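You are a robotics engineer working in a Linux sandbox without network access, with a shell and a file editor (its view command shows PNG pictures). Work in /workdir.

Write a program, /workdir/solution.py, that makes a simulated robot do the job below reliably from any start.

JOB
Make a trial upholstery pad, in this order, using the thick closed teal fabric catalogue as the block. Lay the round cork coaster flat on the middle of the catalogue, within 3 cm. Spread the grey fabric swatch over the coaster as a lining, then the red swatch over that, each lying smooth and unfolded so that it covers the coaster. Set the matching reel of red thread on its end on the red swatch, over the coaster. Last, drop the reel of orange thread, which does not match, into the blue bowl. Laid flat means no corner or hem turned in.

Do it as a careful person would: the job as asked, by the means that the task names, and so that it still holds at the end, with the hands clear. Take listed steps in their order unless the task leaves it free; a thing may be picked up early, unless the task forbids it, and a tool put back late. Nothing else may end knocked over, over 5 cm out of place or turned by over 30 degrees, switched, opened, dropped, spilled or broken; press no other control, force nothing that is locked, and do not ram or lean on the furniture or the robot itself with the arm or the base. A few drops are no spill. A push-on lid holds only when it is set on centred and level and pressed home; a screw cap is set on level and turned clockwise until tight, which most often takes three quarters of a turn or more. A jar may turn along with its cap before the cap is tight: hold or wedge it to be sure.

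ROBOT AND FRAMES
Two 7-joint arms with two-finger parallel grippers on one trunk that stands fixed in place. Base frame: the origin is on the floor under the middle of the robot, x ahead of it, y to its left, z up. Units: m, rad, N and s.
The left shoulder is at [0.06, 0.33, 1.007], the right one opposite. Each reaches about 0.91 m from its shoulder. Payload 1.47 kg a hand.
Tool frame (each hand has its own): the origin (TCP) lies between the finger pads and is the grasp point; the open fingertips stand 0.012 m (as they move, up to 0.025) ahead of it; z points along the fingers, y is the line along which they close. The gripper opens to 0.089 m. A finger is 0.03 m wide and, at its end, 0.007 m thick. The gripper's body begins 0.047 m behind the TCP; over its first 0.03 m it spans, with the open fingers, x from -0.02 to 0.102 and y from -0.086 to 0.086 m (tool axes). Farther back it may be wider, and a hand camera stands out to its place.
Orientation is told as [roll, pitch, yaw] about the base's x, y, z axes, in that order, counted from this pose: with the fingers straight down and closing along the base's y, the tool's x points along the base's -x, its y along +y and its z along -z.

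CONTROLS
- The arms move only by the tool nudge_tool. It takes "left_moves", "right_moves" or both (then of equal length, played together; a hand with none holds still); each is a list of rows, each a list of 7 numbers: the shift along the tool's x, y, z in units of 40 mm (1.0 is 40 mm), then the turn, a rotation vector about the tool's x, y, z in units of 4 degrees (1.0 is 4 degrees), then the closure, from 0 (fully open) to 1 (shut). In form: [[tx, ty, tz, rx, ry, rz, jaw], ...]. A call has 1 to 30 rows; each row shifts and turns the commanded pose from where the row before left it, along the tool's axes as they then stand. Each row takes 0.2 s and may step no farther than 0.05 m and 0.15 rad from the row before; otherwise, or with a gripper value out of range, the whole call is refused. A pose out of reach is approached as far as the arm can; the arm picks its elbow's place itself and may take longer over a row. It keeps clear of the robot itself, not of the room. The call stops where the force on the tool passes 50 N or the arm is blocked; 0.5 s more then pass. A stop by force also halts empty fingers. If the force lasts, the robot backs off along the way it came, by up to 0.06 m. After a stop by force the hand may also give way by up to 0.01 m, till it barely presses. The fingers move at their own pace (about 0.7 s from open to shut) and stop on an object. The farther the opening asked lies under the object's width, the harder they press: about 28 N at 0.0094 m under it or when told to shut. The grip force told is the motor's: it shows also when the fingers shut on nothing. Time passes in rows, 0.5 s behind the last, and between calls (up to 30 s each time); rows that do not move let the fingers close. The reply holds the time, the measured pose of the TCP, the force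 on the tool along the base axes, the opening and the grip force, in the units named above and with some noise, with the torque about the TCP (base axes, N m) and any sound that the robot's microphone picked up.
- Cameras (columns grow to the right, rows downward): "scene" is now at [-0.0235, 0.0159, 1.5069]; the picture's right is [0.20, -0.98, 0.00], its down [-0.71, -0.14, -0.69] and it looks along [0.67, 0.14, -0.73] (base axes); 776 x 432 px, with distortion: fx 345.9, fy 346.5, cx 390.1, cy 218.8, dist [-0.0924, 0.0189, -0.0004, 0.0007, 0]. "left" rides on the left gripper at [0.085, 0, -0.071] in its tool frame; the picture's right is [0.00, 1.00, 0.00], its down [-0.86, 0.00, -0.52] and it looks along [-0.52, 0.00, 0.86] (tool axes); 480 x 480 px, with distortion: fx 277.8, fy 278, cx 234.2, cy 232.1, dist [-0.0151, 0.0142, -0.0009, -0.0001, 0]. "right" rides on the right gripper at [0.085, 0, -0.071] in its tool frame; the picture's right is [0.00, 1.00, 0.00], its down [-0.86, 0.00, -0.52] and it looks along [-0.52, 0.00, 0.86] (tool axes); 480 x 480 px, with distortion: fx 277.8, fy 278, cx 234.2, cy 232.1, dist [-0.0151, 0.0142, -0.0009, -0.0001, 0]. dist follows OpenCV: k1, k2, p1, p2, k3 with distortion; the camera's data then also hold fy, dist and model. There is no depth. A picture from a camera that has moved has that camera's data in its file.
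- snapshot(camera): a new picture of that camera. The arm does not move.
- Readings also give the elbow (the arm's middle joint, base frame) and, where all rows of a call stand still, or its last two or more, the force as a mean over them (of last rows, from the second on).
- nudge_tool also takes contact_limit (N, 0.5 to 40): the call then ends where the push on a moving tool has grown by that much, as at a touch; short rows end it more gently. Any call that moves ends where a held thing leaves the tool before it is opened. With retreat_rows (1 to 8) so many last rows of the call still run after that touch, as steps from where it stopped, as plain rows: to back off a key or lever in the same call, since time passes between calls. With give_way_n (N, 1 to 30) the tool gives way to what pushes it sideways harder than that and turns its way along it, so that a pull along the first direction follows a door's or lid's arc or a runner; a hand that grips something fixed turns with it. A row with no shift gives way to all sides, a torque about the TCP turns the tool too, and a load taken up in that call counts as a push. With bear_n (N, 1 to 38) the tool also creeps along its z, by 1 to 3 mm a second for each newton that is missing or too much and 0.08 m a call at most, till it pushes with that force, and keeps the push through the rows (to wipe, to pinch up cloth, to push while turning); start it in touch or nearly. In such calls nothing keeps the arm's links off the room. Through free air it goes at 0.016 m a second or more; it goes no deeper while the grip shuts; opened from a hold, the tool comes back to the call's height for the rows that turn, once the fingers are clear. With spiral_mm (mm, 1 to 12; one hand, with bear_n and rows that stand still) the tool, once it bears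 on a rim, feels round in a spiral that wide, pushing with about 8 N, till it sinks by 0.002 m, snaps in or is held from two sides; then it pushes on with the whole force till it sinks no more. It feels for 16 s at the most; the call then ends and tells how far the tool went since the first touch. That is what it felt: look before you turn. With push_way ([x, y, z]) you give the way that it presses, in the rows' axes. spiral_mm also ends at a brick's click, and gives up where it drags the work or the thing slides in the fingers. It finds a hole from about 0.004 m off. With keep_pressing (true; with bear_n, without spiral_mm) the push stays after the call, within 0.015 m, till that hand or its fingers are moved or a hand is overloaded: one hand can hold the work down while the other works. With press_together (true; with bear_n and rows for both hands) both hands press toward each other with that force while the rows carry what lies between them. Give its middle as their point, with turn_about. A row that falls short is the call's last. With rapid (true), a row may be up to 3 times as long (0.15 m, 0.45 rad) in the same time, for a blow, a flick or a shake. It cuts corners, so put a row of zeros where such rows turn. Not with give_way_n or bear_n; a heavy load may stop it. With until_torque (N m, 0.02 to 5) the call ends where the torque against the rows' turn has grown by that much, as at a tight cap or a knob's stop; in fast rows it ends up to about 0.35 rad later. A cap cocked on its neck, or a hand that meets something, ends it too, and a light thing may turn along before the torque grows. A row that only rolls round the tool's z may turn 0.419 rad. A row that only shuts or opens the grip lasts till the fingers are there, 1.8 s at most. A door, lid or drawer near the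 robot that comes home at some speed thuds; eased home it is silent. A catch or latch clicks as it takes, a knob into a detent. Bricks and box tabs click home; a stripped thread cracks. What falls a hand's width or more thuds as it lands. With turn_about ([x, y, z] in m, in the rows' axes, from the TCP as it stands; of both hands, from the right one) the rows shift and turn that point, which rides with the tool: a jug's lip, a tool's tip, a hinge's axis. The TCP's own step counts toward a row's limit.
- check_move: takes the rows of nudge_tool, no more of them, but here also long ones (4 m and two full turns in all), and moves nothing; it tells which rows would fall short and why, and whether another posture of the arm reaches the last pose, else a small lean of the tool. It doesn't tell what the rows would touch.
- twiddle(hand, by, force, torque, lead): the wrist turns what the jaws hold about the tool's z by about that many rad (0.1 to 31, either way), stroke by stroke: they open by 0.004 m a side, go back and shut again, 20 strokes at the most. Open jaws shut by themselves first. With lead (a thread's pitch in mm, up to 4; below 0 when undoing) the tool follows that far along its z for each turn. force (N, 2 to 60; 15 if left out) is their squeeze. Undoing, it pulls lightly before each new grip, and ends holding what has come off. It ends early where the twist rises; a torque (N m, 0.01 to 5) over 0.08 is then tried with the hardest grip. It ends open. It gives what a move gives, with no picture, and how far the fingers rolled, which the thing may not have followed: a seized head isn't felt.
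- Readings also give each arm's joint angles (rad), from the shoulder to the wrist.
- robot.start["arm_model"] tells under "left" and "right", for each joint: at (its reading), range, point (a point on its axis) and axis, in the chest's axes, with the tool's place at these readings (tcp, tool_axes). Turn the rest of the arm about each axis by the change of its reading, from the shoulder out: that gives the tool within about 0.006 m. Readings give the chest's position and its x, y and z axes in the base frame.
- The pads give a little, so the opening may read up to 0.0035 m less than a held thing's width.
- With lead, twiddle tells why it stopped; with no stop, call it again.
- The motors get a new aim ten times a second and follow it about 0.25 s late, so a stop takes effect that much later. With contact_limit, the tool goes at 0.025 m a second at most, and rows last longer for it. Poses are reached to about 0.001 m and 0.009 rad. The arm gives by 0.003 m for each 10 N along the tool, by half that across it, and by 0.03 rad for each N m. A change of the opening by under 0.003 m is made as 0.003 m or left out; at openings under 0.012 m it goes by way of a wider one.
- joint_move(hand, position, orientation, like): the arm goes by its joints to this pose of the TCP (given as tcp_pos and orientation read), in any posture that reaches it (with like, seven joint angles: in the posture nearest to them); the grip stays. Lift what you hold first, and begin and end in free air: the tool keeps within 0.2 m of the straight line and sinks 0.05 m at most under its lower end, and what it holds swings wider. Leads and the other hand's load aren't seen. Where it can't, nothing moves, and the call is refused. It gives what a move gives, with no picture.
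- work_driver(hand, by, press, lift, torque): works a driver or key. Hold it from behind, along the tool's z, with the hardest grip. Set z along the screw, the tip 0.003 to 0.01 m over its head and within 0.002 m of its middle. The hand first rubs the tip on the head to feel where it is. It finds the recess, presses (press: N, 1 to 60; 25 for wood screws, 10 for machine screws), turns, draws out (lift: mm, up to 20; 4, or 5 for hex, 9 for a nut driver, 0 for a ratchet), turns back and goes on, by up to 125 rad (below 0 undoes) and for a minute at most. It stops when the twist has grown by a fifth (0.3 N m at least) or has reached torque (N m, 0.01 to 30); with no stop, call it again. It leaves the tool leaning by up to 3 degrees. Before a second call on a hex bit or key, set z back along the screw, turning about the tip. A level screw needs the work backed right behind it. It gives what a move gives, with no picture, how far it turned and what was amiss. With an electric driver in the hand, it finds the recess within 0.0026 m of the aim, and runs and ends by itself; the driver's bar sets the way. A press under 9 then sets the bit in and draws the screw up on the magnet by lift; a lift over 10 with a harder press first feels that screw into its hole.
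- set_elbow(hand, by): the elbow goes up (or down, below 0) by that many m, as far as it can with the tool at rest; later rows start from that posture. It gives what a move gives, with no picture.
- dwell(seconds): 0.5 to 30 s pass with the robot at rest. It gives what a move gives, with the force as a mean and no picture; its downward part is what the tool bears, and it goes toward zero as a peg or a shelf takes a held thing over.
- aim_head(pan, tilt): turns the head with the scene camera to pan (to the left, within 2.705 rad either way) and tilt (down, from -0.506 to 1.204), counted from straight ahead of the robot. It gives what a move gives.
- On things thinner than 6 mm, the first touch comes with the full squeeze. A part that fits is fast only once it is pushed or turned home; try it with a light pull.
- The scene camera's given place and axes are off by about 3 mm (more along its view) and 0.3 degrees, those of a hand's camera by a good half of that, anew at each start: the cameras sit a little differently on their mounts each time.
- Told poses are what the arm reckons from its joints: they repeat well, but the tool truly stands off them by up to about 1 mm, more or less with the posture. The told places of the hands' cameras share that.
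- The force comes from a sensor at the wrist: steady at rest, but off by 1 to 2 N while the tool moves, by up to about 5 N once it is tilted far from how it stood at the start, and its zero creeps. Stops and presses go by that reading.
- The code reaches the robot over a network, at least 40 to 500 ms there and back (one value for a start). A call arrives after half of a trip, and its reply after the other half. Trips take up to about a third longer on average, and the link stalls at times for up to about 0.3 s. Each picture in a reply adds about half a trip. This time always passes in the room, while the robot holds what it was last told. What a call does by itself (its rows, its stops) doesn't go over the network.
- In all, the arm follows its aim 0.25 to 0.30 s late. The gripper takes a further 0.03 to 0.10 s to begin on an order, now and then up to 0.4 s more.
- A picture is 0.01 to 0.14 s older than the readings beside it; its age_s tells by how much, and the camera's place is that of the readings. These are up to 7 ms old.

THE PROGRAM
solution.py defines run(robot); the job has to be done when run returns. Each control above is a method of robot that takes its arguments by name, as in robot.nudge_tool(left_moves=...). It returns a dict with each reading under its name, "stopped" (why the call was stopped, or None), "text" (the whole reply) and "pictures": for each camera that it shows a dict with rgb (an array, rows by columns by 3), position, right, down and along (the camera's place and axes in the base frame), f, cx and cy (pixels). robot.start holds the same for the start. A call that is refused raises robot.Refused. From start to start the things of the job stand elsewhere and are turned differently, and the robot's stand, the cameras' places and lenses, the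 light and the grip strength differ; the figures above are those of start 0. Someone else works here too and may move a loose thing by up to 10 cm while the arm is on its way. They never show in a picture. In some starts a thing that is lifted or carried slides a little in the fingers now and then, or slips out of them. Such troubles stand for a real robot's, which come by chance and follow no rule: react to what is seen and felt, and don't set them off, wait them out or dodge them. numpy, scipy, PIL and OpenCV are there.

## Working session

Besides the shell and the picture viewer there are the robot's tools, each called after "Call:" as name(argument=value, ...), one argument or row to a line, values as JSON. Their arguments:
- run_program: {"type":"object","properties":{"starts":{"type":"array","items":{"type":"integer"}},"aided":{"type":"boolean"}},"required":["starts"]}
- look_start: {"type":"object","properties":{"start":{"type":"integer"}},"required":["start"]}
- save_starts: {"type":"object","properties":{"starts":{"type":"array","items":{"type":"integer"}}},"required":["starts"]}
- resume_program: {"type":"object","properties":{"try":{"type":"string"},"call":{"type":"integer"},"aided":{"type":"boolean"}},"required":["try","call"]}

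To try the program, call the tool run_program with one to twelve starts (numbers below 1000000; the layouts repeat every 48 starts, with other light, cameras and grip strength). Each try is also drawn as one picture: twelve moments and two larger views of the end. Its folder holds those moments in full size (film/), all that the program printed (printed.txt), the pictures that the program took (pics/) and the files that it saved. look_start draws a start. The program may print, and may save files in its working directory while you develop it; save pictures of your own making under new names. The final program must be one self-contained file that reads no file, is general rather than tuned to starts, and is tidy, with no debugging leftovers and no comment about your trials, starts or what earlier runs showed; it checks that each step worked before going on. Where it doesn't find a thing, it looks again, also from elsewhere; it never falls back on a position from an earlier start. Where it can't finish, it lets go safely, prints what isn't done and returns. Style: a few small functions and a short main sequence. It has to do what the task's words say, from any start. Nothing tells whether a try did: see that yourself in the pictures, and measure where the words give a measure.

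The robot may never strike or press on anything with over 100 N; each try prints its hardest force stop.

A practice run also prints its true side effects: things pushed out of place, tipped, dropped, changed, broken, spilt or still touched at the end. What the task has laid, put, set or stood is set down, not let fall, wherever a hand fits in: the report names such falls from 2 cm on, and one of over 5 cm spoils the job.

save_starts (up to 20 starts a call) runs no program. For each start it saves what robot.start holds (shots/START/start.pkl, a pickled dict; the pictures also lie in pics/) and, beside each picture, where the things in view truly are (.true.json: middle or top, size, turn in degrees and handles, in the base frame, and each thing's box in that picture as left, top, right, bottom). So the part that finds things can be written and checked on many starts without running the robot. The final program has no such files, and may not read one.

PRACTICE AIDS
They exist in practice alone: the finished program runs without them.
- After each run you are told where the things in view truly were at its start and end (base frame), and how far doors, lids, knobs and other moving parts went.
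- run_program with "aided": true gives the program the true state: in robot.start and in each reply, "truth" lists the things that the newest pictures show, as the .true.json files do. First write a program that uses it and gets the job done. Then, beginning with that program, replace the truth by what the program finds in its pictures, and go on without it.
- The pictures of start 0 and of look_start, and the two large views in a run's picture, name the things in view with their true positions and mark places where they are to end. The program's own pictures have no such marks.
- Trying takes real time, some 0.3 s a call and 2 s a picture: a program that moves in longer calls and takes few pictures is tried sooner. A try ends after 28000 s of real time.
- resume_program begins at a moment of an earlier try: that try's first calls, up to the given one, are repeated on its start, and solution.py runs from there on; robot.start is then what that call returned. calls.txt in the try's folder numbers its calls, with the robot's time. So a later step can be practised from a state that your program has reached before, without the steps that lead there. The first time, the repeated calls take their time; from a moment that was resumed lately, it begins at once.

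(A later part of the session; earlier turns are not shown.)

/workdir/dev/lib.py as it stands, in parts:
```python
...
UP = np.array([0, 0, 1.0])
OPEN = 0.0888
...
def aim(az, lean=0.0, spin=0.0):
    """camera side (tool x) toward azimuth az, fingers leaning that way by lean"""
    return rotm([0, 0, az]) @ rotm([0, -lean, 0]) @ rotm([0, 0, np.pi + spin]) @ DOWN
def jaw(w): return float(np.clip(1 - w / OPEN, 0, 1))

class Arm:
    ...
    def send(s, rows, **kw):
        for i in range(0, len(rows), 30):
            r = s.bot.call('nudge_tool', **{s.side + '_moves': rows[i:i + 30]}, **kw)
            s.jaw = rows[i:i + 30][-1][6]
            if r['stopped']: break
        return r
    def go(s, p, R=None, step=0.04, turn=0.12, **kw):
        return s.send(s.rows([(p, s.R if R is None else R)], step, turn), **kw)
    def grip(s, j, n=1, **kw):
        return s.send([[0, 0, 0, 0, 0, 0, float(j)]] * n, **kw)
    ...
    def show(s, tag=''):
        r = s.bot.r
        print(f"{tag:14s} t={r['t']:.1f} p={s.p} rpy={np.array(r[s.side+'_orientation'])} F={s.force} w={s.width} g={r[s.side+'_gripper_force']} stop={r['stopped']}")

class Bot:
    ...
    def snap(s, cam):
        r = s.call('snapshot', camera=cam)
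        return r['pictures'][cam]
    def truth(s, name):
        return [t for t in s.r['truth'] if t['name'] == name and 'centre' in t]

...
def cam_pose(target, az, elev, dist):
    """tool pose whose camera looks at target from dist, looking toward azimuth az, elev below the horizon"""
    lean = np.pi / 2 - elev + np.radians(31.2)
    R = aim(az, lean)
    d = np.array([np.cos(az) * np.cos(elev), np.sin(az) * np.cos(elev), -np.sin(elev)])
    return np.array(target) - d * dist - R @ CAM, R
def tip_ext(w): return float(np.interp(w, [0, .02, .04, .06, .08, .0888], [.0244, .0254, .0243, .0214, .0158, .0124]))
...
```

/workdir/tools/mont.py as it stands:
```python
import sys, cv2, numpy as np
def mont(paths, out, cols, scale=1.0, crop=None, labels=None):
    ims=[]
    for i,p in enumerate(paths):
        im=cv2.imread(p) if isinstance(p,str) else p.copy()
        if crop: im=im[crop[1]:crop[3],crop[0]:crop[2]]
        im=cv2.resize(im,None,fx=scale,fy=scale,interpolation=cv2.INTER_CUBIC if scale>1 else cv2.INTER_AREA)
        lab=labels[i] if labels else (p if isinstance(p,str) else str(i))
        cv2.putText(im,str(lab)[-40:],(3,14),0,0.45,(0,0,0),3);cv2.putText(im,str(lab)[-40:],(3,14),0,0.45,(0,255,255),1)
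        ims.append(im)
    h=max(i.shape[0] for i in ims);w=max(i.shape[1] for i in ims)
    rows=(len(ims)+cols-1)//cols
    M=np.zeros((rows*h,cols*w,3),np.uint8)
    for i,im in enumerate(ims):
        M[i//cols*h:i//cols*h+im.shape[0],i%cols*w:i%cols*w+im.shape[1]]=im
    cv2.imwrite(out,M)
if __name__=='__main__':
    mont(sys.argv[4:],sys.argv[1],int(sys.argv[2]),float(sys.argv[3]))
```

Call:
run_program(
  starts=[0],
  aided=true,
)

```text
start 0: the program ran to its end; ended at 51 s after 35 calls; force stops 0; side effects: none; picture: runs/007_start0/film.png
truly, at the start (base frame, m): coaster middle [0.641, 0.383, 0.753], turned 28.0 degrees; fabric catalogue middle [0.589, 0.103, 0.764], turned -160.0 degrees; fabric swatch middle [0.796, 0.089, 0.751], its own corners [[0.729, 0.153, 0.751], [0.733, 0.024, 0.751], [0.862, 0.026, 0.751], [0.858, 0.155, 0.751]], 100% lying open; coaster top [0.641, 0.383, 0.756], turned 28.0 degrees; fabric swatch middle [0.796, -0.071, 0.751], its own corners [[0.734, -0.002, 0.752], [0.728, -0.132, 0.751], [0.857, -0.139, 0.751], [0.863, -0.009, 0.751]], 100% lying open; thread spool middle [0.696, -0.119, 0.771], turned 113.0 degrees; thread spool middle [0.68, -0.194, 0.771], turned -163.0 degrees; slop bowl middle [0.54, -0.319, 0.793], turned -142.0 degrees; fabric catalogue cover middle [0.591, 0.1, 0.776], turned to -0.0 degrees (shut 0.0, open 178.0)
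truly, at the end (base frame, m): coaster middle [0.641, 0.383, 0.753], turned 28.0 degrees; fabric catalogue middle [0.589, 0.103, 0.764], turned -160.0 degrees; fabric swatch middle [0.587, 0.1, 0.782], its own corners [[0.514, 0.151, 0.78], [0.529, 0.035, 0.779], [0.657, 0.043, 0.779], [0.641, 0.17, 0.779]], 97% lying open; coaster top [0.641, 0.383, 0.756], turned 28.0 degrees; fabric swatch middle [0.796, -0.071, 0.751], its own corners [[0.734, -0.002, 0.752], [0.728, -0.132, 0.751], [0.857, -0.139, 0.751], [0.863, -0.009, 0.751]], 100% lying open; thread spool middle [0.696, -0.119, 0.771], turned 113.0 degrees; slop bowl middle [0.54, -0.319, 0.793], turned -142.0 degrees; fabric catalogue cover middle [0.591, 0.1, 0.776], turned to -0.0 degrees (shut 0.0, open 178.0); spare sofa leg middle [0.8, -0.26, 0.879], turned -86.0 degrees; sewing drawer middle [0.67, 0.047, 0.637], slid to 0.0 (shut 0.0, open 0.32); fabric swatch middle [0.796, 0.249, 0.751], its own corners [[0.736, 0.32, 0.751], [0.726, 0.191, 0.751], [0.855, 0.179, 0.751], [0.865, 0.308, 0.752]], 100% lying open; spare corner block middle [0.8, -0.26, 0.769], turned -86.0 degrees; scrubbing brush middle [0.94, 0.103, 0.792], turned -94.0 degrees; lid middle [0.94, -0.1, 0.839], turned -90.0 degrees; button jar middle [0.94, -0.1, 0.796], turned -90.0 degrees; sticky lint roll middle [0.912, 0.3, 0.776], turned to -0.0 degrees (shut 0.0, open 360.0)
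truly, parts that move: fabric catalogue cover turns from 0 (shut) to 178 (open) degrees: -0 at the start, -0 to -0 on the way, -0 at the end; sewing drawer slides from 0 (shut) to 320 (open) mm: 0 at the start, 0 to 0 on the way, 0 at the end; sticky lint roll turns from 0 (shut) to 360 (open) degrees: -0 at the start, -0 to -0 on the way, -0 at the end; dial turns from 0 (shut) to 355 (open) degrees: 0 at the start, 0 to 0 on the way, 0 at the end
        t=13.8 p=[0.5116 0.3297 0.7752] rpy=[ 0.    0.   -3.14] F=[-2.9 -0.1  5.6] w=0.0297 g=0.6 stop=None
bear           t=15.1 p=[0.5116 0.3297 0.7752] rpy=[ 0.002  0.    -3.14 ] F=[-5.3  0.  10.7] w=0.03 g=0.5 stop=None
drag           t=16.9 p=[0.5235 0.33   0.7748] rpy=[ 0.002 -0.002 -3.142] F=[-7.2 -0.5 12.1] w=0.03 g=0.3 stop=None
cam            t=25.5 p=[ 0.5687 -0.0975  0.9171] rpy=[-0.005  1.51  -2.185] F=[-4.8 -0.2  0.8] w=0.0888 g=0.0 stop=None
above          t=29.3 p=[0.8012 0.0888 0.8792] rpy=[-0.003  0.381 -3.138] F=[-0.2  0.1 -0.1] w=0.0347 g=0.0 stop=None
above          t=30.8 p=[0.801  0.0888 0.7897] rpy=[0.004 0.386 3.138] F=[-0.1  0.3 -0.1] w=0.0347 g=0.1 stop=None
touch          t=33.1 p=[0.8014 0.0887 0.7798] rpy=[0.004 0.386 3.138] F=[0.2 0.  0.7] w=0.0347 g=0.1 stop=stopped in row 9 (left hand): the force on the tool changed by as much as was asked; the commanded pose now lies on the row's line, as far along as the tool got
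pinch          t=36.3 p=[0.8016 0.0877 0.7798] rpy=[ 0.005  0.387 -3.14 ] F=[-0.7 -0.4  3.8] w=0.0025 g=28.0 stop=None
   SW [0.795, 0.089, 0.756] [[0.727, 0.131, 0.754], [0.729, 0.047, 0.752], [0.85, 0.029, 0.751], [0.847, 0.149, 0.751]] top 0.79 open 0.75
lift           t=38.2 p=[0.8009 0.0888 0.8161] rpy=[-0.005  0.384  3.14 ] F=[ 0.  -0.1  0.1] w=0.0025 g=28.2 stop=None
   SW [0.795, 0.09, 0.777] [[0.723, 0.119, 0.765], [0.733, 0.051, 0.758], [0.859, 0.051, 0.752], [0.847, 0.139, 0.754]] top 0.81 open 0.54
lift           t=40.6 p=[0.8006 0.0892 0.8966] rpy=[-0.002  0.379  3.142] F=[ 0.3 -0.1 -0.2] w=0.0025 g=27.6 stop=None
   SW [0.794, 0.09, 0.855] [[0.724, 0.119, 0.841], [0.734, 0.055, 0.832], [0.858, 0.06, 0.825], [0.846, 0.133, 0.827]] top 0.887 open 0.42
over           t=43.7 p=[0.5947 0.1002 0.8947] rpy=[ 0.002  0.384 -3.141] F=[-0.2 -0.3  0.1] w=0.0025 g=27.6 stop=None
   SW [0.589, 0.101, 0.853] [[0.518, 0.128, 0.838], [0.529, 0.067, 0.83], [0.652, 0.07, 0.824], [0.639, 0.146, 0.827]] top 0.885 open 0.43
down           t=47.5 p=[0.5949 0.0997 0.8111] rpy=[0.    0.391 3.14 ] F=[ 0.  -0.1 -0.1] w=0.0025 g=28.0 stop=None
   SW [0.588, 0.1, 0.785] [[0.513, 0.13, 0.781], [0.525, 0.055, 0.779], [0.651, 0.047, 0.779], [0.635, 0.164, 0.779]] top 0.819 open 0.76
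lift           t=50.8 p=[0.5953 0.0997 0.9116] rpy=[0.003 0.384 3.142] F=[ 0.2  0.1 -0.2] w=0.0403 g=0.0 stop=None
   SW [0.587, 0.1, 0.782] [[0.514, 0.151, 0.78], [0.529, 0.035, 0.779], [0.657, 0.043, 0.779], [0.641, 0.17, 0.779]] top 0.801 open 0.97
```

```bash
cd /workdir; cut -c1-150 runs/007_start0/printed.txt | head -4;  python3 tools/mont.py view/m.jpg 4 0.9 $(ls runs/007_start0/pics/*_left.png | tail -n +2) $(ls runs/007_start0/pics/*_right.png | tail -n +2)
```

```text
touch          t=10.8 p=[0.5004 0.3295 0.7752] rpy=[ 0.     0.    -3.142] F=[0.  0.1 0.2] w=0.0297 g=0.0 stop=stopped in row 5 (left hand): the force 
bear           t=12.0 p=[0.5004 0.3295 0.7751] rpy=[ 0.     0.    -3.142] F=[-2.3  0.   5.2] w=0.0297 g=0.5 stop=None
drag           t=13.8 p=[0.5116 0.3297 0.7752] rpy=[ 0.    0.   -3.14] F=[-2.9 -0.1  5.6] w=0.0297 g=0.6 stop=None
bear           t=15.1 p=[0.5116 0.3297 0.7752] rpy=[ 0.002  0.    -3.14 ] F=[-5.3  0.  10.7] w=0.03 g=0.5 stop=None
```

View /workdir/view/m.jpg

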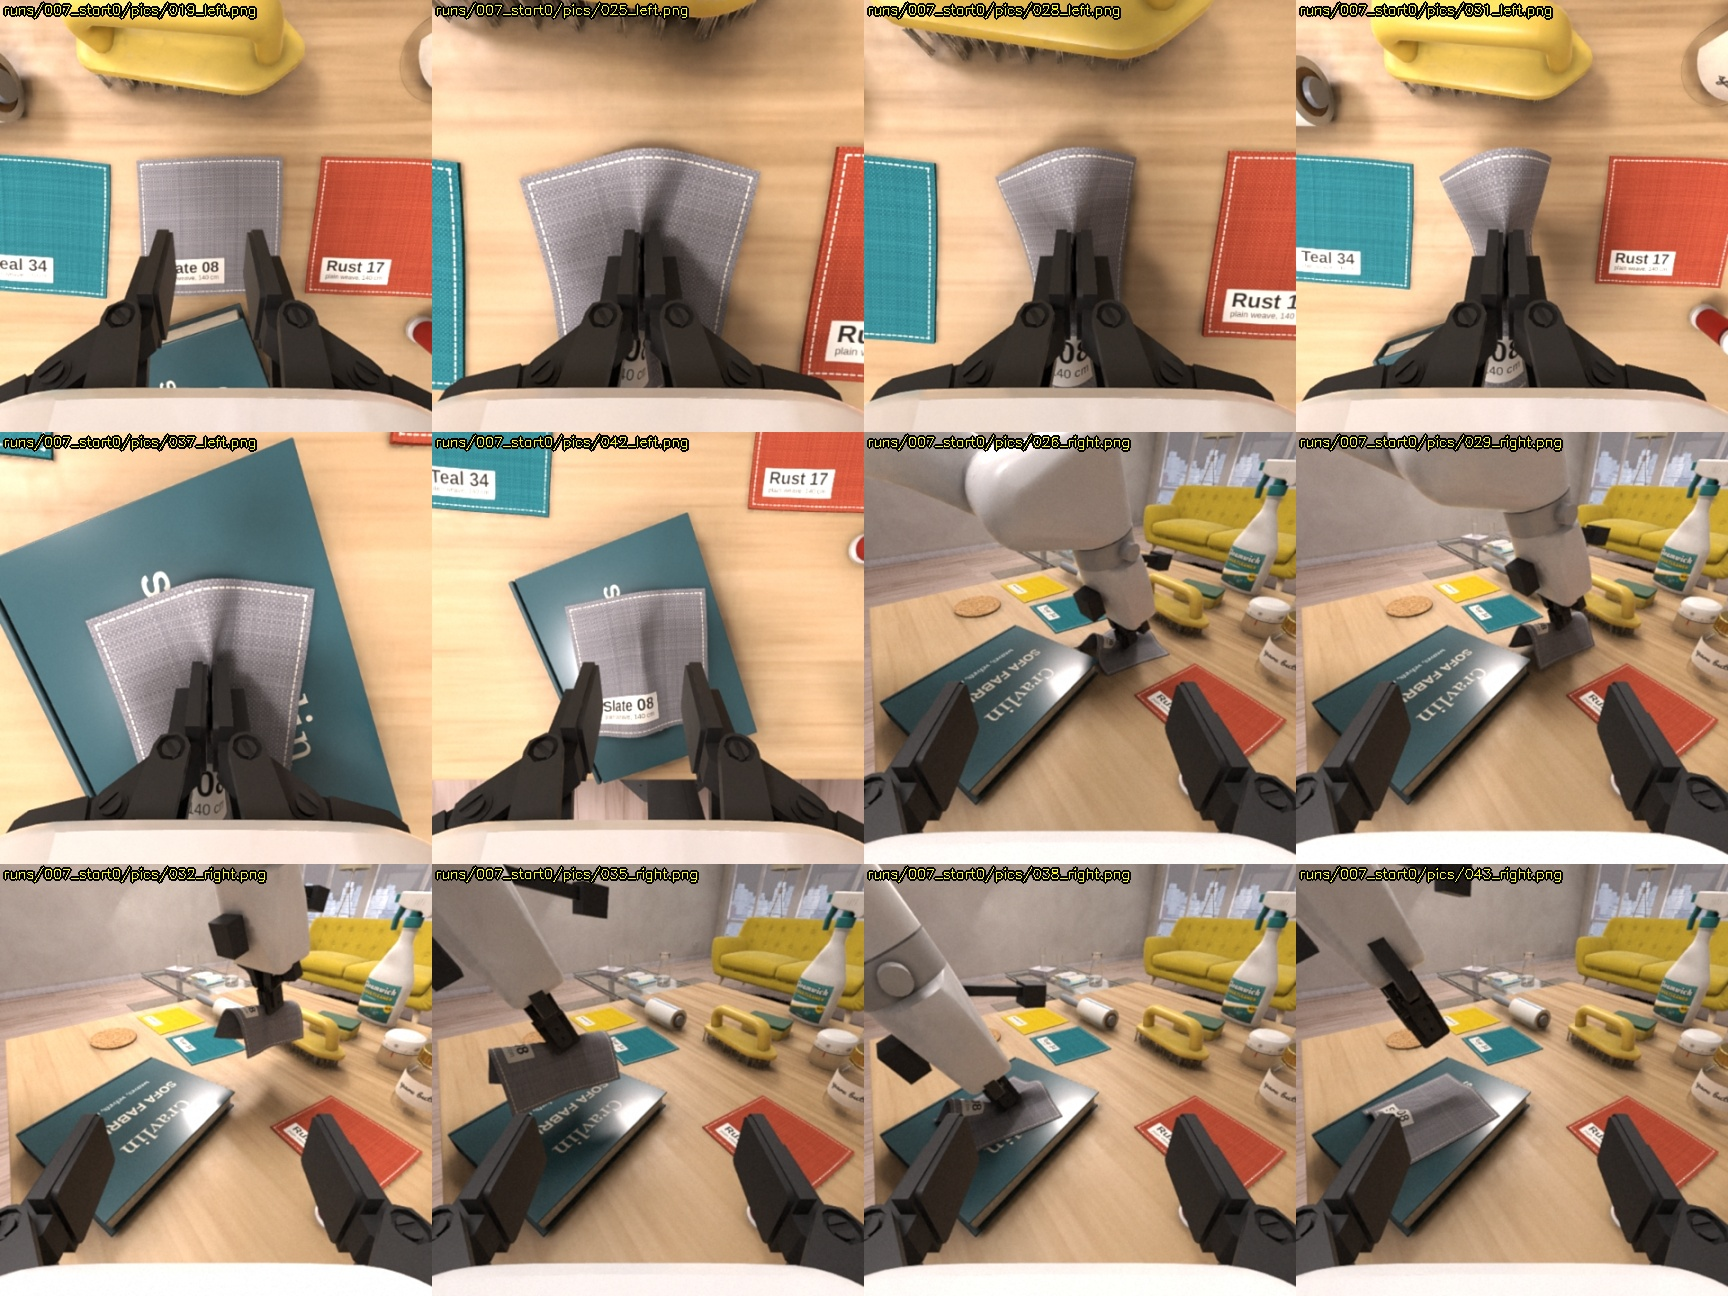

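```bash
cd /workdir; cat > dev/e4.py <<'E'
def run(robot):
    b = Bot(robot); L = b.left; Rr = b.right
    R = aim(0)
    L.go(L.p, aim(np.radians(-90)))
    c = np.array([0.641, 0.383, 0.753])
    L.go([c[0]-0.06, c[1], 0.85], R)
    az = np.radians(-150); R = aim(az); u = np.array([np.cos(az), np.sin(az), 0])
    L.go([c[0], c[1], 0.85], aim(np.radians(-75)))
    L.go([c[0], c[1], 0.85], R)
    for mode in ['a', 'b', 'c', 'd']:
        b.snap('left'); c = np.array(b.truth('coaster')[0]['centre']); print('coaster', mode, c)
        c[2] = 0
        L.grip(0)
        z = np.array([0, 0, 0.7624 + 0.0015])
        L.go(c - u * 0.05 + z + [0, 0, 0.02], R, step=0.02)
        L.go(c - u * 0.05 + z, R, step=0.02); L.show('down')
        L.go(c - u * 0.032 + z, R, step=0.003); L.show('slid')
        j = jaw(OPEN - 0.0032)
        if mode == 'a': L.send([[0, 0, -0.0012 / 0.04, 0, 0, 0, j]] + [[0, 0, 0, 0, 0, 0, j]])
        if mode == 'b': L.send([[0.1, 0, 0, 0, 0, 0, 0]] * 2 + [[0.1, 0, 0, 0, 0, 0, j]] * 3)
        if mode == 'c': L.send([[0.1, 0, 0, 0, 0, 0, 0]] + [[0.0, 0, -0.03, 0, 0, 0, jaw(OPEN - 0.0045)]] + [[0.0, 0, -0.1, 0, 0, 0, jaw(OPEN - 0.0045)]] * 2)
        if mode == 'd':
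            L.go(c - u * 0.032 + z, R); L.send([[0, 0, 0, 0, 0, 0, j]] * 2)
        L.show('grip')
        b.snap('left'); print(b.truth('coaster'))
        p = L.p
        L.go(L.p + [0, 0, 0.03], R, step=0.01); L.show('lift')
        b.snap('left'); print(b.truth('coaster'))
        L.go(p, R, step=0.01)
        L.grip(0)
        L.go(L.p + [0, 0, 0.08], R)
    Rr.go(Rr.p, aim(np.radians(90)))
    p, Rc = cam_pose([0.5, 0.25, 1.0], np.radians(90), np.radians(25), 0.36)
    Rr.go(p, Rc); Rr.show('cam')
    for az, w in [(-90, OPEN), (0, OPEN), (90, 0.03), (90, 0.0)]:
        L.go([0.5, 0.25, 0.92], aim(np.radians(az))); L.grip(jaw(w), 2); L.show('pose'); b.snap('right')
    b.snap('scene')
E
cat dev/lib.py dev/e4.py > solution.py
```

```text
(no output)
```

Call:
run_program(
  starts=[0],
  aided=true,
)

```text
start 0: the program ran to its end; ended at 83 s after 68 calls; force stops 0; side effects: none; picture: runs/008_start0/film.png
truly, at the start (base frame, m): coaster middle [0.641, 0.383, 0.753], turned 28.0 degrees; fabric catalogue middle [0.589, 0.103, 0.764], turned -160.0 degrees; fabric swatch middle [0.796, 0.089, 0.751], its own corners [[0.729, 0.153, 0.751], [0.733, 0.024, 0.751], [0.862, 0.026, 0.751], [0.858, 0.155, 0.751]], 100% lying open; coaster top [0.641, 0.383, 0.756], turned 28.0 degrees; fabric swatch middle [0.796, -0.071, 0.751], its own corners [[0.734, -0.002, 0.752], [0.728, -0.132, 0.751], [0.857, -0.139, 0.751], [0.863, -0.009, 0.751]], 100% lying open; thread spool middle [0.696, -0.119, 0.771], turned 113.0 degrees; thread spool middle [0.68, -0.194, 0.771], turned -163.0 degrees; slop bowl middle [0.54, -0.319, 0.793], turned -142.0 degrees; fabric catalogue cover middle [0.591, 0.1, 0.776], turned to -0.0 degrees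 (shut 0.0, open 178.0)
truly, at the end (base frame, m): coaster middle [0.591, 0.355, 0.753], turned 32.0 degrees; fabric catalogue middle [0.589, 0.103, 0.764], turned -160.0 degrees; fabric swatch middle [0.796, 0.089, 0.751], its own corners [[0.729, 0.153, 0.751], [0.733, 0.024, 0.751], [0.862, 0.026, 0.751], [0.858, 0.155, 0.751]], 100% lying open; coaster top [0.591, 0.355, 0.756], turned 32.0 degrees; fabric swatch middle [0.796, -0.071, 0.751], its own corners [[0.734, -0.002, 0.752], [0.728, -0.132, 0.751], [0.857, -0.139, 0.751], [0.863, -0.009, 0.751]], 100% lying open; thread spool middle [0.696, -0.119, 0.771], turned 113.0 degrees; thread spool middle [0.68, -0.194, 0.771], turned -163.0 degrees; slop bowl middle [0.54, -0.319, 0.793], turned -142.0 degrees; fabric catalogue cover middle [0.591, 0.1, 0.776], turned to -0.0 degrees (shut 0.0, open 178.0); fabric swatch middle [0.796, 0.249, 0.751], its own corners [[0.736, 0.32, 0.751], [0.726, 0.191, 0.751], [0.855, 0.179, 0.751], [0.865, 0.308, 0.752]], 100% lying open; fabric swatch middle [0.796, 0.409, 0.751], its own corners [[0.728, 0.472, 0.751], [0.734, 0.343, 0.751], [0.863, 0.347, 0.751], [0.857, 0.476, 0.751]], 100% lying open; sewing drawer middle [0.67, 0.047, 0.637], slid to 0.0 (shut 0.0, open 0.32); sticky lint roll middle [0.912, 0.3, 0.776], turned to -0.0 degrees (shut 0.0, open 360.0)
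truly, parts that move: fabric catalogue cover turns from 0 (shut) to 178 (open) degrees: -0 at the start, -0 to -0 on the way, -0 at the end; sticky lint roll turns from 0 (shut) to 360 (open) degrees: -0 at the start, -0 to -0 on the way, -0 at the end; sewing drawer slides from 0 (shut) to 320 (open) mm: 0 at the start, 0 to 0 on the way, 0 at the end
op=None
[{'name': 'coaster', 'centre': [0.61, 0.365, 0.753], 'size': [0.1, 0.1, 0.006], 'yaw': 30.0, 'tilt': 0, 'foot_top_z': [0.75, 0.756]}]
lift           t=32.4 p=[0.6437 0.3854 0.7938] rpy=[-0.003  0.002  0.525] F=[ 0.   0.2 -0.3] w=0.086 g=0.1 stop=None
[{'name': 'coaster', 'centre': [0.61, 0.365, 0.753], 'size': [0.1, 0.1, 0.006], 'yaw': 30.0, 'tilt': 0, 'foot_top_z': [0.75, 0.756]}]
coaster c [0.61  0.365 0.753]
down           t=39.7 p=[0.6522 0.3896 0.7639] rpy=[-0.002 -0.002  0.525] F=[0.1 0.  0. ] w=0.0888 g=0.2 stop=None
slid           t=41.5 p=[0.638  0.3816 0.764 ] rpy=[0.003 0.    0.525] F=[-0.1 -0.1 -0.1] w=0.0888 g=0.2 stop=None
grip           t=42.9 p=[0.6339 0.3797 0.7728] rpy=[0.003 0.002 0.525] F=[-0.1 -0.1 -0.4] w=0.084 g=0.2 stop=None
[{'name': 'coaster', 'centre': [0.598, 0.359, 0.753], 'size': [0.1, 0.1, 0.006], 'yaw': 29.0, 'tilt': 0, 'foot_top_z': [0.75, 0.756]}]
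lift           t=44.5 p=[0.6345 0.3798 0.8033] rpy=[0.003 0.    0.525] F=[ 0.3  0.  -0.4] w=0.084 g=0.0 stop=None
[{'name': 'coaster', 'centre': [0.598, 0.359, 0.753], 'size': [0.1, 0.1, 0.006], 'yaw': 29.0, 'tilt': 0, 'foot_top_z': [0.75, 0.756]}]
coaster d [0.598 0.359 0.753]
down           t=51.4 p=[0.6411 0.3836 0.7644] rpy=[-0.003  0.002  0.524] F=[-0.4  0.   0.1] w=0.0888 g=0.0 stop=None
slid           t=53.2 p=[0.6257 0.3745 0.7635] rpy=[ 0.005 -0.002  0.523] F=[0.1 0.  0.1] w=0.0888 g=0.0 stop=None
grip           t=55.1 p=[0.6262 0.3756 0.7641] rpy=[-0.004  0.002  0.524] F=[-0.1 -0.1 -0.2] w=0.086 g=0.0 stop=None
[{'name': 'coaster', 'centre': [0.591, 0.355, 0.753], 'size': [0.1, 0.1, 0.006], 'yaw': 32.0, 'tilt': 0, 'foot_top_z': [0.75, 0.756]}]
lift           t=56.7 p=[0.6254 0.3757 0.7937] rpy=[ 0.004 -0.004  0.524] F=[ 0.  -0.1  0. ] w=0.086 g=0.1 stop=None
[{'name': 'coaster', 'centre': [0.591, 0.355, 0.753], 'size': [0.1, 0.1, 0.006], 'yaw': 32.0, 'tilt': 0, 'foot_top_z': [0.75, 0.756]}]
cam            t=67.1 p=[0.5002 0.0027 1.0762] rpy=[3.105 1.461 1.536] F=[-4.1 -0.8  0.2] w=0.0888 g=0.0 stop=None
pose           t=70.5 p=[0.5003 0.2508 0.9205] rpy=[-0.006  0.001  1.571] F=[ 0.3  0.1 -0.1] w=0.0888 g=0.0 stop=None
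pose           t=75.1 p=[0.4995 0.2493 0.9204] rpy=[ 0.    -0.005  3.138] F=[0.1 0.  0. ] w=0.0888 g=0.2 stop=None
pose           t=80.3 p=[0.5002 0.2505 0.9205] rpy=[ 0.    -0.005 -1.573] F=[ 0.1 -0.2 -0.3] w=0.0297 g=0.1 stop=None
pose           t=82.7 p=[0.5003 0.2498 0.9202] rpy=[ 0.007  0.005 -1.572] F=[ 0.1 -0.1 -0.2] w=0.0 g=22.9 stop=None
```

```bash
cd /workdir; cat > tools/cam.py <<'E'
import json, numpy as np, cv2
def load(path):
    d=json.load(open(path.replace('.png','.json')))
    d={k:(np.array(v) if isinstance(v,list) else v) for k,v in d.items()}
    d['rgb']=cv2.imread(path)[:,:,::-1].copy()
    return d
def project(pic,P):
    P=np.asarray(P,float)-pic['position']
    z=P@pic['along']; x=P@pic['right']/z; y=P@pic['down']/z
    k1,k2,p1,p2,k3=pic['dist']; r2=x*x+y*y; k=1+r2*(k1+r2*(k2+r2*k3))
    return np.stack([pic['f']*(x*k+2*p1*x*y+p2*(r2+2*x*x))+pic['cx'],pic['fy']*(y*k+p1*(r2+2*y*y)+2*p2*x*y)+pic['cy']],-1)
E
python3 - <<'E'
import sys,glob; sys.path.insert(0,'tools')
from cam import *
from mont import mont
fs=sorted(glob.glob('runs/008_start0/pics/*_right.png'))[1:]
out=[]
for f in fs:
    p=load(f)
    xs=np.arange(-0.16,0.16,0.0005); zs=np.arange(0.30,-0.04,-0.0005)
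    X,Z=np.meshgrid(xs,zs)
    uv=project(p,np.stack([0.5+X,0.25+0*X,0.92+Z],-1)).astype(np.float32)
    im=cv2.remap(p['rgb'][:,:,::-1].copy(),uv[...,0],uv[...,1],cv2.INTER_CUBIC)
    for x in np.arange(-0.15,0.16,0.05): cv2.line(im,(int((x+0.16)/0.0005),0),(int((x+0.16)/0.0005),999),(0,255,0),1)
    for z in np.arange(0,0.3,0.05): cv2.line(im,(0,int((0.3-z)/0.0005)),(999,int((0.3-z)/0.0005)),(0,255,0),1)
    out.append(im)
mont(out,'view/m.jpg',4,0.75)
E
grep -E "lift|coaster'" runs/008_start0/printed.txt | cut -c1-130 | head -6
```

```text
[{'name': 'coaster', 'centre': [0.634, 0.379, 0.753], 'size': [0.1, 0.1, 0.006], 'yaw': 28.0, 'tilt': 0, 'foot_top_z': [0.75, 0.75
lift           t=20.5 p=[0.6687 0.3989 0.7955] rpy=[ 0.005 -0.002  0.523] F=[-0.1 -0.1  0.1] w=0.086 g=0.1 stop=None
[{'name': 'coaster', 'centre': [0.634, 0.379, 0.753], 'size': [0.1, 0.1, 0.006], 'yaw': 28.0, 'tilt': 0, 'foot_top_z': [0.75, 0.75
[{'name': 'coaster', 'centre': [0.61, 0.365, 0.753], 'size': [0.1, 0.1, 0.006], 'yaw': 30.0, 'tilt': 0, 'foot_top_z': [0.75, 0.756
lift           t=32.4 p=[0.6437 0.3854 0.7938] rpy=[-0.003  0.002  0.525] F=[ 0.   0.2 -0.3] w=0.086 g=0.1 stop=None
[{'name': 'coaster', 'centre': [0.61, 0.365, 0.753], 'size': [0.1, 0.1, 0.006], 'yaw': 30.0, 'tilt': 0, 'foot_top_z': [0.75, 0.756
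```

View /workdir/view/m.jpg

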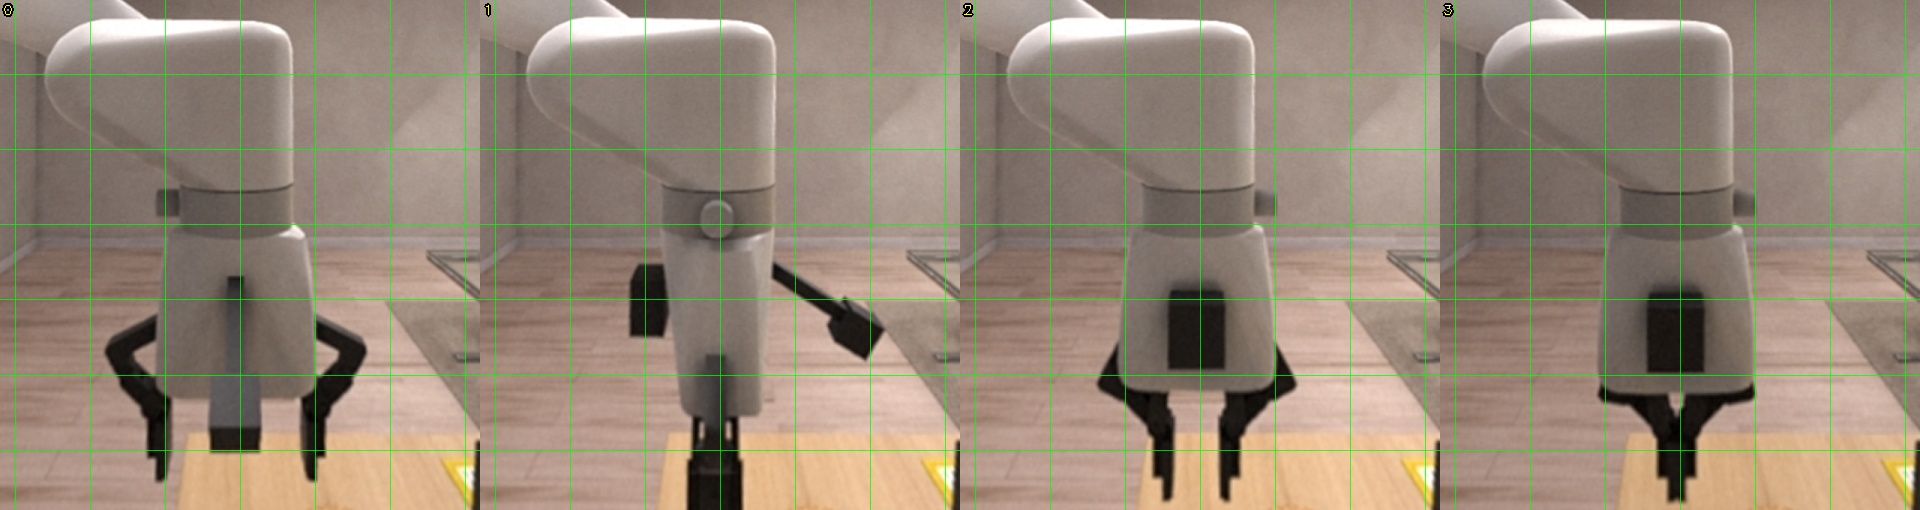

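```bash
cd /workdir; python3 - <<'E'
import sys,glob; sys.path.insert(0,'tools')
from cam import *
from mont import mont
out=[]
for f,z in [('shots/0/pics/000_scene.png',0.75),('shots/0/pics/000_left.png',0.75),('shots/15/pics/000_left.png',0.75),('shots/9/pics/000_scene.png',0.75)]:
    p=load(f); s=0.002
    xs=np.arange(1.2,-0.1,-s); ys=np.arange(0.9,-0.7,-s)
    Y,X=np.meshgrid(ys,xs)
    P=np.stack([X,Y,z+0*X],-1)
    uv=project(p,P).astype(np.float32); uv[(P-p['position'])@p['along']<0.1]=-1
    im=cv2.remap(p['rgb'][:,:,::-1].copy(),uv[...,0],uv[...,1],cv2.INTER_CUBIC)
    for x in np.arange(0,1.2,0.1): cv2.line(im,(0,int((1.2-x)/s)),(999,int((1.2-x)/s)),(0,255,0),1); cv2.putText(im,'%.1f'%x,(0,int((1.2-x)/s)),0,0.4,(0,0,255))
    for y in np.arange(-0.6,0.9,0.1): cv2.line(im,(int((0.9-y)/s),0),(int((0.9-y)/s),999),(0,255,0),1); cv2.putText(im,'%.1f'%y,(int((0.9-y)/s),640),0,0.4,(0,0,255))
    out.append(im)
mont(out,'view/m.jpg',2,1)
E
```

```text
(no output)
```

View /workdir/view/m.jpg

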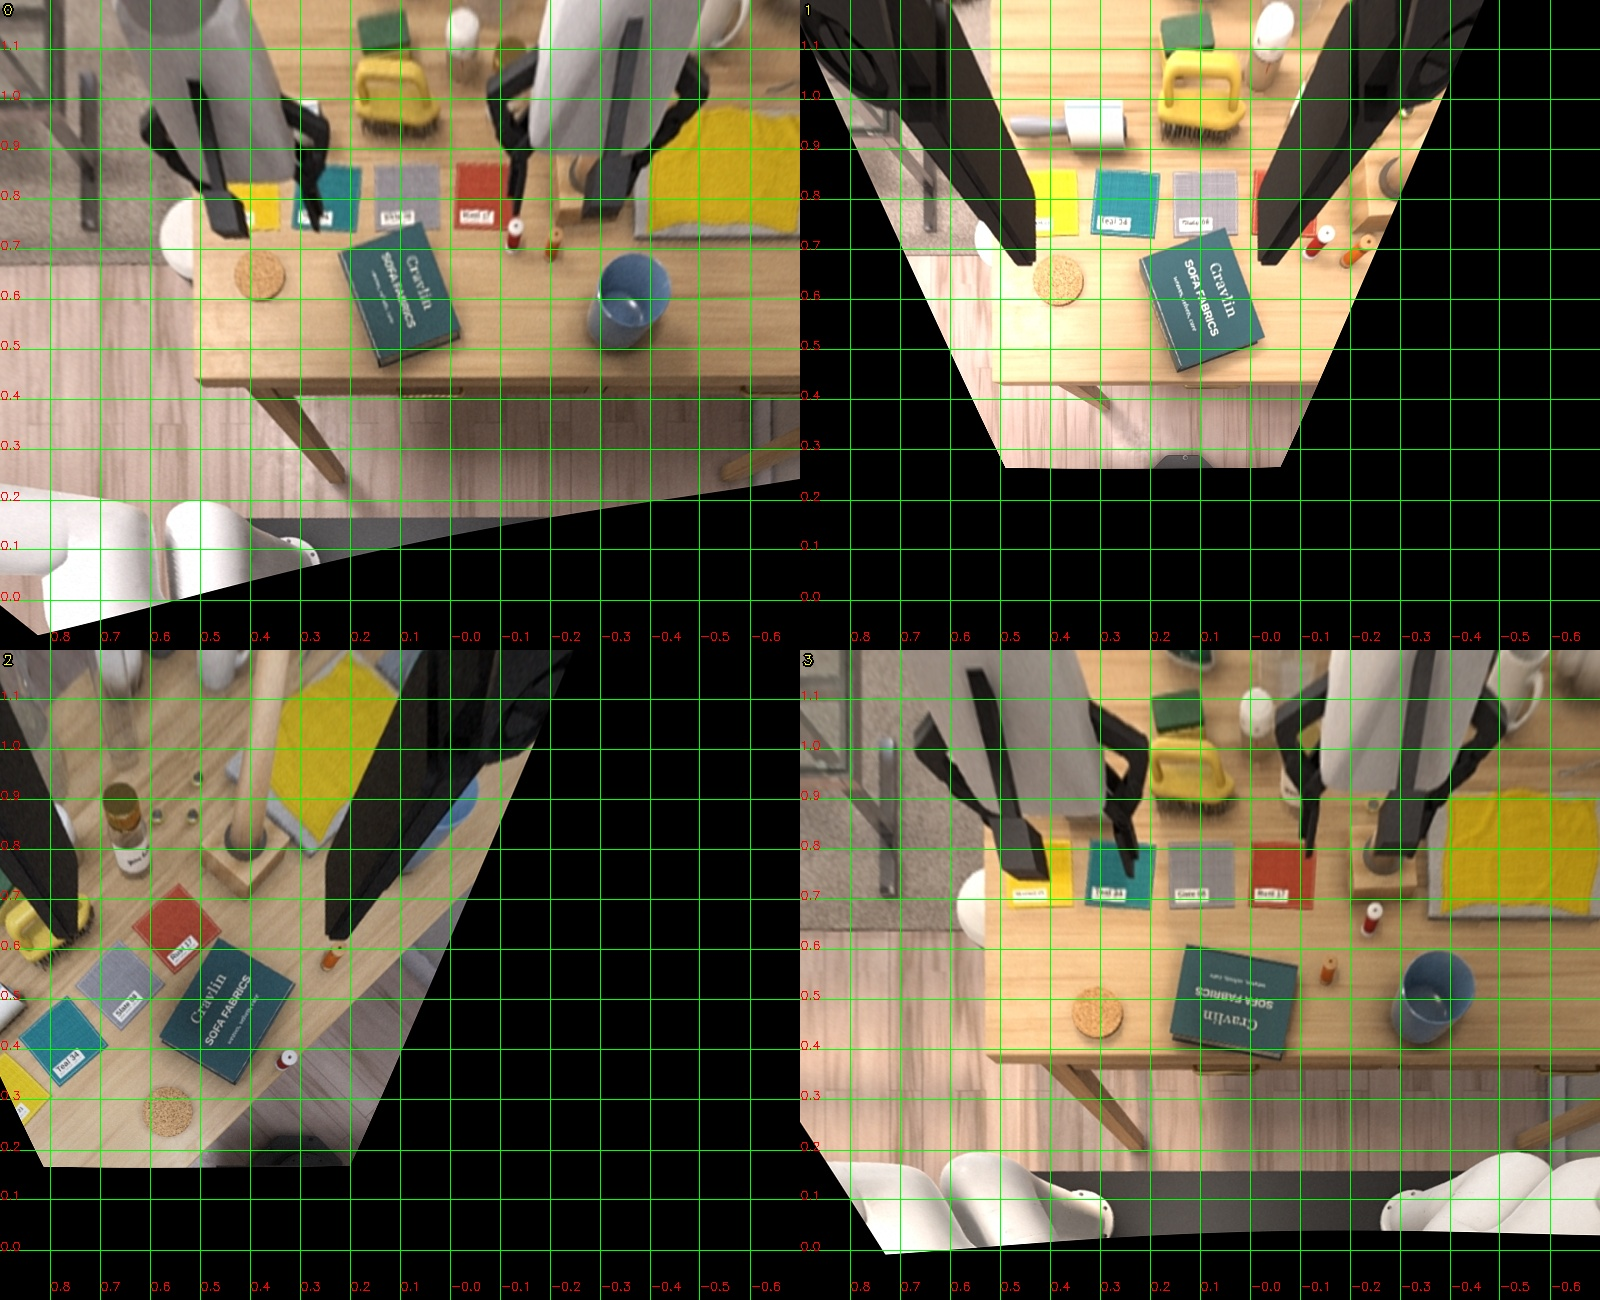

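```bash
cd /workdir; cat > dev/e5.py <<'E'
def vec(az): return np.array([np.cos(az), np.sin(az), 0])
def scoop_pose(rim, az, beta, w, e, spin):
    """TCP so that the lower pad carries the point rim at e from its tip"""
    R = aim(az, np.pi / 2 - beta, spin)
    up = R[:, 1] * np.sign(R[2, 1])
    return rim + up * w / 2 - R[:, 2] * (tip_ext(w) - e), R
def run(robot):
    b = Bot(robot); L = b.left; Rr = b.right
    T = 0.75; yL = 0.51
    c = np.array([0.641, 0.383, T]); goal = np.array([0.56, yL - 0.016, T])
    az = np.arctan2(*(goal - c)[1::-1]); u = vec(az)
    print('az', np.degrees(az))
    R = aim(az - np.pi); w = 0.07
    L.grip(jaw(w))
    h = np.array([0, 0, tip_ext(w) + 0.0015]); d = np.sqrt(0.05**2 - (w / 2)**2) + 0.015
    L.go(c - u * (d + 0.01) + h + [0, 0, 0.08], R); L.show('over'); print(L.q)
    L.go(c - u * (d + 0.01) + h, R, step=0.02); L.show('down')
    L.go(goal - u * d + h, R, step=0.008); L.show('pushed')
    b.snap('left'); print(b.truth('coaster'))
    L.go(L.p - u * 0.005 + [0, 0, 0.1], R)
    b.snap('left'); c = np.array(b.truth('coaster')[0]['centre']); c[2] = T
    Rr.go(Rr.p, aim(np.radians(90)))
    p, Rc = cam_pose([0.56, 0.3, 0.80], np.radians(80), np.radians(30), 0.5)
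    Rr.go(p, Rc); Rr.show('cam')
    az = np.radians(-80); u = vec(az); beta = np.radians(38); w = 0.04; e = 0.02; spin = -np.pi / 2
    rim = c - 0.05 * u
    p, R = scoop_pose(rim + [0, 0, -0.006], az, beta, w, e, spin)
    print('tool x', R[:, 0])
    rows = L.rows([(p - u * 0.05 + [0, 0, 0.08], R)])
    r = robot.check_move(left_moves=rows); print({k: v for k, v in r.items() if k != 'pictures'})
    L.grip(jaw(w))
    L.go(p - u * 0.05 + [0, 0, 0.08], R); L.show('pre'); print(L.q, b.r['left_elbow'])
    L.go(p - u * 0.05, R, step=0.02); L.show('pre')
    b.snap('left')
    L.go(p, R, step=0.01, contact_limit=4); L.show('under')
    b.snap('left'); print(b.truth('coaster')); b.snap('scene')
    far = c + 0.05 * u
    way = []
    for a in np.radians([0, 10, 20, 30, 38]):
        way.append(scoop_pose(far - 0.1 * (u * np.cos(a) - UP * np.sin(a)), az, beta, w, e, spin))
    L.send(L.rows(way, step=0.006)); L.show('tilted')
    b.snap('left'); print(b.truth('coaster')); b.snap('right')
    rim = far - 0.1 * (u * np.cos(beta) - UP * np.sin(beta))
    way = [(*scoop_pose(rim, az, beta, ww, e, spin), jaw(ww)) for ww in np.linspace(w, 0.006, 8)[1:]]
    L.send(L.rows(way) + [[0, 0, 0, 0, 0, 0, 1.0]] * 2); L.show('closed')
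    b.snap('left'); print(b.truth('coaster'))
    L.go(L.p + [0, 0, 0.04], R, step=0.01); L.show('lifted')
    g = np.array([0.591, 0.1, 0.778]); az = np.radians(-50); u = vec(az)
    far = g + 0.05 * u
    rim = far - 0.1 * (u * np.cos(beta) - UP * np.sin(beta))
    L.go(*scoop_pose(rim + [0, 0, 0.02], az, beta, 0.006, e, spin), step=0.02); L.show('over')
    b.snap('left'); print(b.truth('coaster')); b.snap('right')
    L.go(*scoop_pose(rim + [0, 0, 0.002], az, beta, 0.006, e, spin), step=0.004, contact_limit=2); L.show('down')
    way = [(*scoop_pose(rim, az, beta, ww, e, spin), jaw(ww)) for ww in [0.015, 0.025, 0.035, 0.045, 0.055]]
    w = 0.055
    for a in np.radians([30, 24, 18, 14]):
        way.append((*scoop_pose(far - 0.1 * (u * np.cos(a) - UP * np.sin(a)), az, beta, w, e, spin), jaw(w)))
    L.send(L.rows(way, step=0.006)); L.show('lowered')
    b.snap('left'); print(b.truth('coaster')); b.snap('right')
    L.go(L.p - u * 0.03, step=0.004); L.show('out')
    b.snap('left'); print(b.truth('coaster')); b.snap('right')
    L.go(L.p - u * 0.03 + [0, 0, 0.08])
E
cat dev/lib.py dev/e5.py > solution.py
```

```text
(no output)
```

Call:
run_program(
  starts=[0],
  aided=true,
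)

```text
start 0: the program ran to its end; ended at 56 s after 34 calls; force stops 0; side effects: none; picture: runs/009_start0/film.png
truly, at the start (base frame, m): coaster middle [0.641, 0.383, 0.753], turned 28.0 degrees; fabric catalogue middle [0.589, 0.103, 0.764], turned -160.0 degrees; fabric swatch middle [0.796, 0.089, 0.751], its own corners [[0.729, 0.153, 0.751], [0.733, 0.024, 0.751], [0.862, 0.026, 0.751], [0.858, 0.155, 0.751]], 100% lying open; coaster top [0.641, 0.383, 0.756], turned 28.0 degrees; fabric swatch middle [0.796, -0.071, 0.751], its own corners [[0.734, -0.002, 0.752], [0.728, -0.132, 0.751], [0.857, -0.139, 0.751], [0.863, -0.009, 0.751]], 100% lying open; thread spool middle [0.696, -0.119, 0.771], turned 113.0 degrees; thread spool middle [0.68, -0.194, 0.771], turned -163.0 degrees; slop bowl middle [0.54, -0.319, 0.793], turned -142.0 degrees; fabric catalogue cover middle [0.591, 0.1, 0.776], turned to -0.0 degrees (shut 0.0, open 178.0)
truly, at the end (base frame, m): coaster middle [0.594, 0.092, 0.781], turned 68.0 degrees; fabric catalogue middle [0.589, 0.103, 0.764], turned -160.0 degrees; fabric swatch middle [0.796, 0.089, 0.751], its own corners [[0.729, 0.153, 0.751], [0.733, 0.024, 0.751], [0.862, 0.026, 0.751], [0.858, 0.155, 0.751]], 100% lying open; coaster top [0.594, 0.092, 0.784], turned 68.0 degrees; fabric swatch middle [0.796, -0.071, 0.751], its own corners [[0.734, -0.002, 0.752], [0.728, -0.132, 0.751], [0.857, -0.139, 0.751], [0.863, -0.009, 0.751]], 100% lying open; thread spool middle [0.696, -0.119, 0.771], turned 113.0 degrees; thread spool middle [0.68, -0.194, 0.771], turned -163.0 degrees; slop bowl middle [0.54, -0.319, 0.793], turned -142.0 degrees; fabric catalogue cover middle [0.591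, 0.1, 0.776], turned to -0.0 degrees (shut 0.0, open 178.0); fabric swatch middle [0.796, 0.249, 0.751], its own corners [[0.736, 0.32, 0.751], [0.726, 0.191, 0.751], [0.855, 0.179, 0.751], [0.865, 0.308, 0.752]], 100% lying open; sewing drawer middle [0.67, 0.047, 0.637], slid to 0.0 (shut 0.0, open 0.32); spare sofa leg middle [0.8, -0.26, 0.879], turned -86.0 degrees; fabric swatch middle [0.796, 0.409, 0.751], its own corners [[0.728, 0.472, 0.751], [0.734, 0.343, 0.751], [0.863, 0.347, 0.751], [0.857, 0.476, 0.751]], 100% lying open; spare corner block middle [0.8, -0.26, 0.769], turned -86.0 degrees; sticky lint roll middle [0.912, 0.3, 0.776], turned to -0.0 degrees (shut 0.0, open 360.0); scrubbing brush middle [0.94, 0.103, 0.792], turned -94.0 degrees
truly, parts that move: fabric catalogue cover turns from 0 (shut) to 178 (open) degrees: -0 at the start, -0 to -0 on the way, -0 at the end; sticky lint roll turns from 0 (shut) to 360 (open) degrees: -0 at the start, -0 to -0 on the way, -0 at the end; sewing drawer slides from 0 (shut) to 320 (open) mm: 0 at the start, 0 to 0 on the way, 0 at the end
centre': [0.8, -0.26, 0.879], 'size': [0.059, 0.059, 0.217], 'yaw': -86.0, 'tilt': 0, 'foot_top_z': [0.77, 0.987]}, {'name': 'sewing drawer', 'centre': [0.67, 0.047, 0.637], 'handles': [[0.452, 0.048, 0.66]], 'moves': 'slides', 'axis': [-1.0, 0.0, 0.0], 'now': 0.0, 'shut_open': [0.0, 0.32]}, {'name': 'spare corner block', 'centre': [0.8, -0.26, 0.769], 'size': [0.12, 0.12, 0.038], 'yaw': -86.0, 'tilt': 0, 'foot_top_z': [0.75, 0.788]}]}
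pre            t=27.9 p=[0.5445 0.5816 0.8424] rpy=[-0.911  0.004  0.175] F=[0.1 0.1 0.5] w=0.04 g=0.1 stop=None
[-1.55   1.759  1.747  1.368 -0.876  1.684 -3.058] [0.1179, 0.618, 0.9609]
pre            t=29.7 p=[0.5432 0.5822 0.7636] rpy=[-0.907  0.01   0.187] F=[ 0.  -0.3  0.3] w=0.04 g=0.0 stop=None
under          t=33.2 p=[0.5527 0.5376 0.7617] rpy=[-0.906 -0.014  0.159] F=[ 0.2 -0.2  0.2] w=0.04 g=0.0 stop=None
[{'name': 'coaster', 'centre': [0.56, 0.494, 0.753], 'size': [0.1, 0.1, 0.006], 'yaw': 34.0, 'tilt': 0, 'foot_top_z': [0.75, 0.756]}]
tilted         t=37.0 p=[0.5573 0.5137 0.8298] rpy=[-0.906  0.     0.176] F=[ 0.1 -0.2 -0.1] w=0.04 g=0.1 stop=None
[{'name': 'coaster', 'centre': [0.562, 0.479, 0.782], 'size': [0.1, 0.1, 0.006], 'yaw': 31.0, 'tilt': 37, 'foot_top_z': [0.739, 0.824]}]
closed         t=40.1 p=[0.554  0.5245 0.8169] rpy=[-0.911 -0.001  0.177] F=[0.2 0.2 1.9] w=0.0059 g=27.1 stop=None
[{'name': 'coaster', 'centre': [0.561, 0.478, 0.781], 'size': [0.1, 0.1, 0.006], 'yaw': 32.0, 'tilt': 37, 'foot_top_z': [0.739, 0.824]}]
lifted         t=41.9 p=[0.5539 0.524  0.8568] rpy=[-0.906  0.     0.176] F=[ 0.2 -0.1  0. ] w=0.0059 g=27.3 stop=None
over           t=46.8 p=[0.5708 0.1233 0.8644] rpy=[-0.902  0.003  0.696] F=[ 0.2 -0.2  0.1] w=0.0059 g=27.1 stop=None
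[{'name': 'coaster', 'centre': [0.6, 0.087, 0.828], 'size': [0.1, 0.1, 0.006], 'yaw': 61.0, 'tilt': 39, 'foot_top_z': [0.784, 0.872]}]
down           t=48.7 p=[0.5708 0.1232 0.847 ] rpy=[-0.907 -0.006  0.698] F=[ 0.4 -0.3  0.6] w=0.0059 g=26.9 stop=None
lowered        t=52.1 p=[0.5705 0.1245 0.825 ] rpy=[-0.909  0.007  0.698] F=[ 0.2 -0.4  0.2] w=0.0549 g=0.0 stop=None
[{'name': 'coaster', 'centre': [0.594, 0.093, 0.79], 'size': [0.1, 0.1, 0.006], 'yaw': 67.0, 'tilt': 11, 'foot_top_z': [0.774, 0.806]}]
out            t=54.6 p=[0.5512 0.1477 0.8254] rpy=[-0.909  0.007  0.698] F=[ 0.1 -0.3  0.3] w=0.0549 g=0.1 stop=None
[{'name': 'coaster', 'centre': [0.594, 0.092, 0.781], 'size': [0.1, 0.1, 0.006], 'yaw': 68.0, 'tilt': 0, 'foot_top_z': [0.778, 0.784]}]
```

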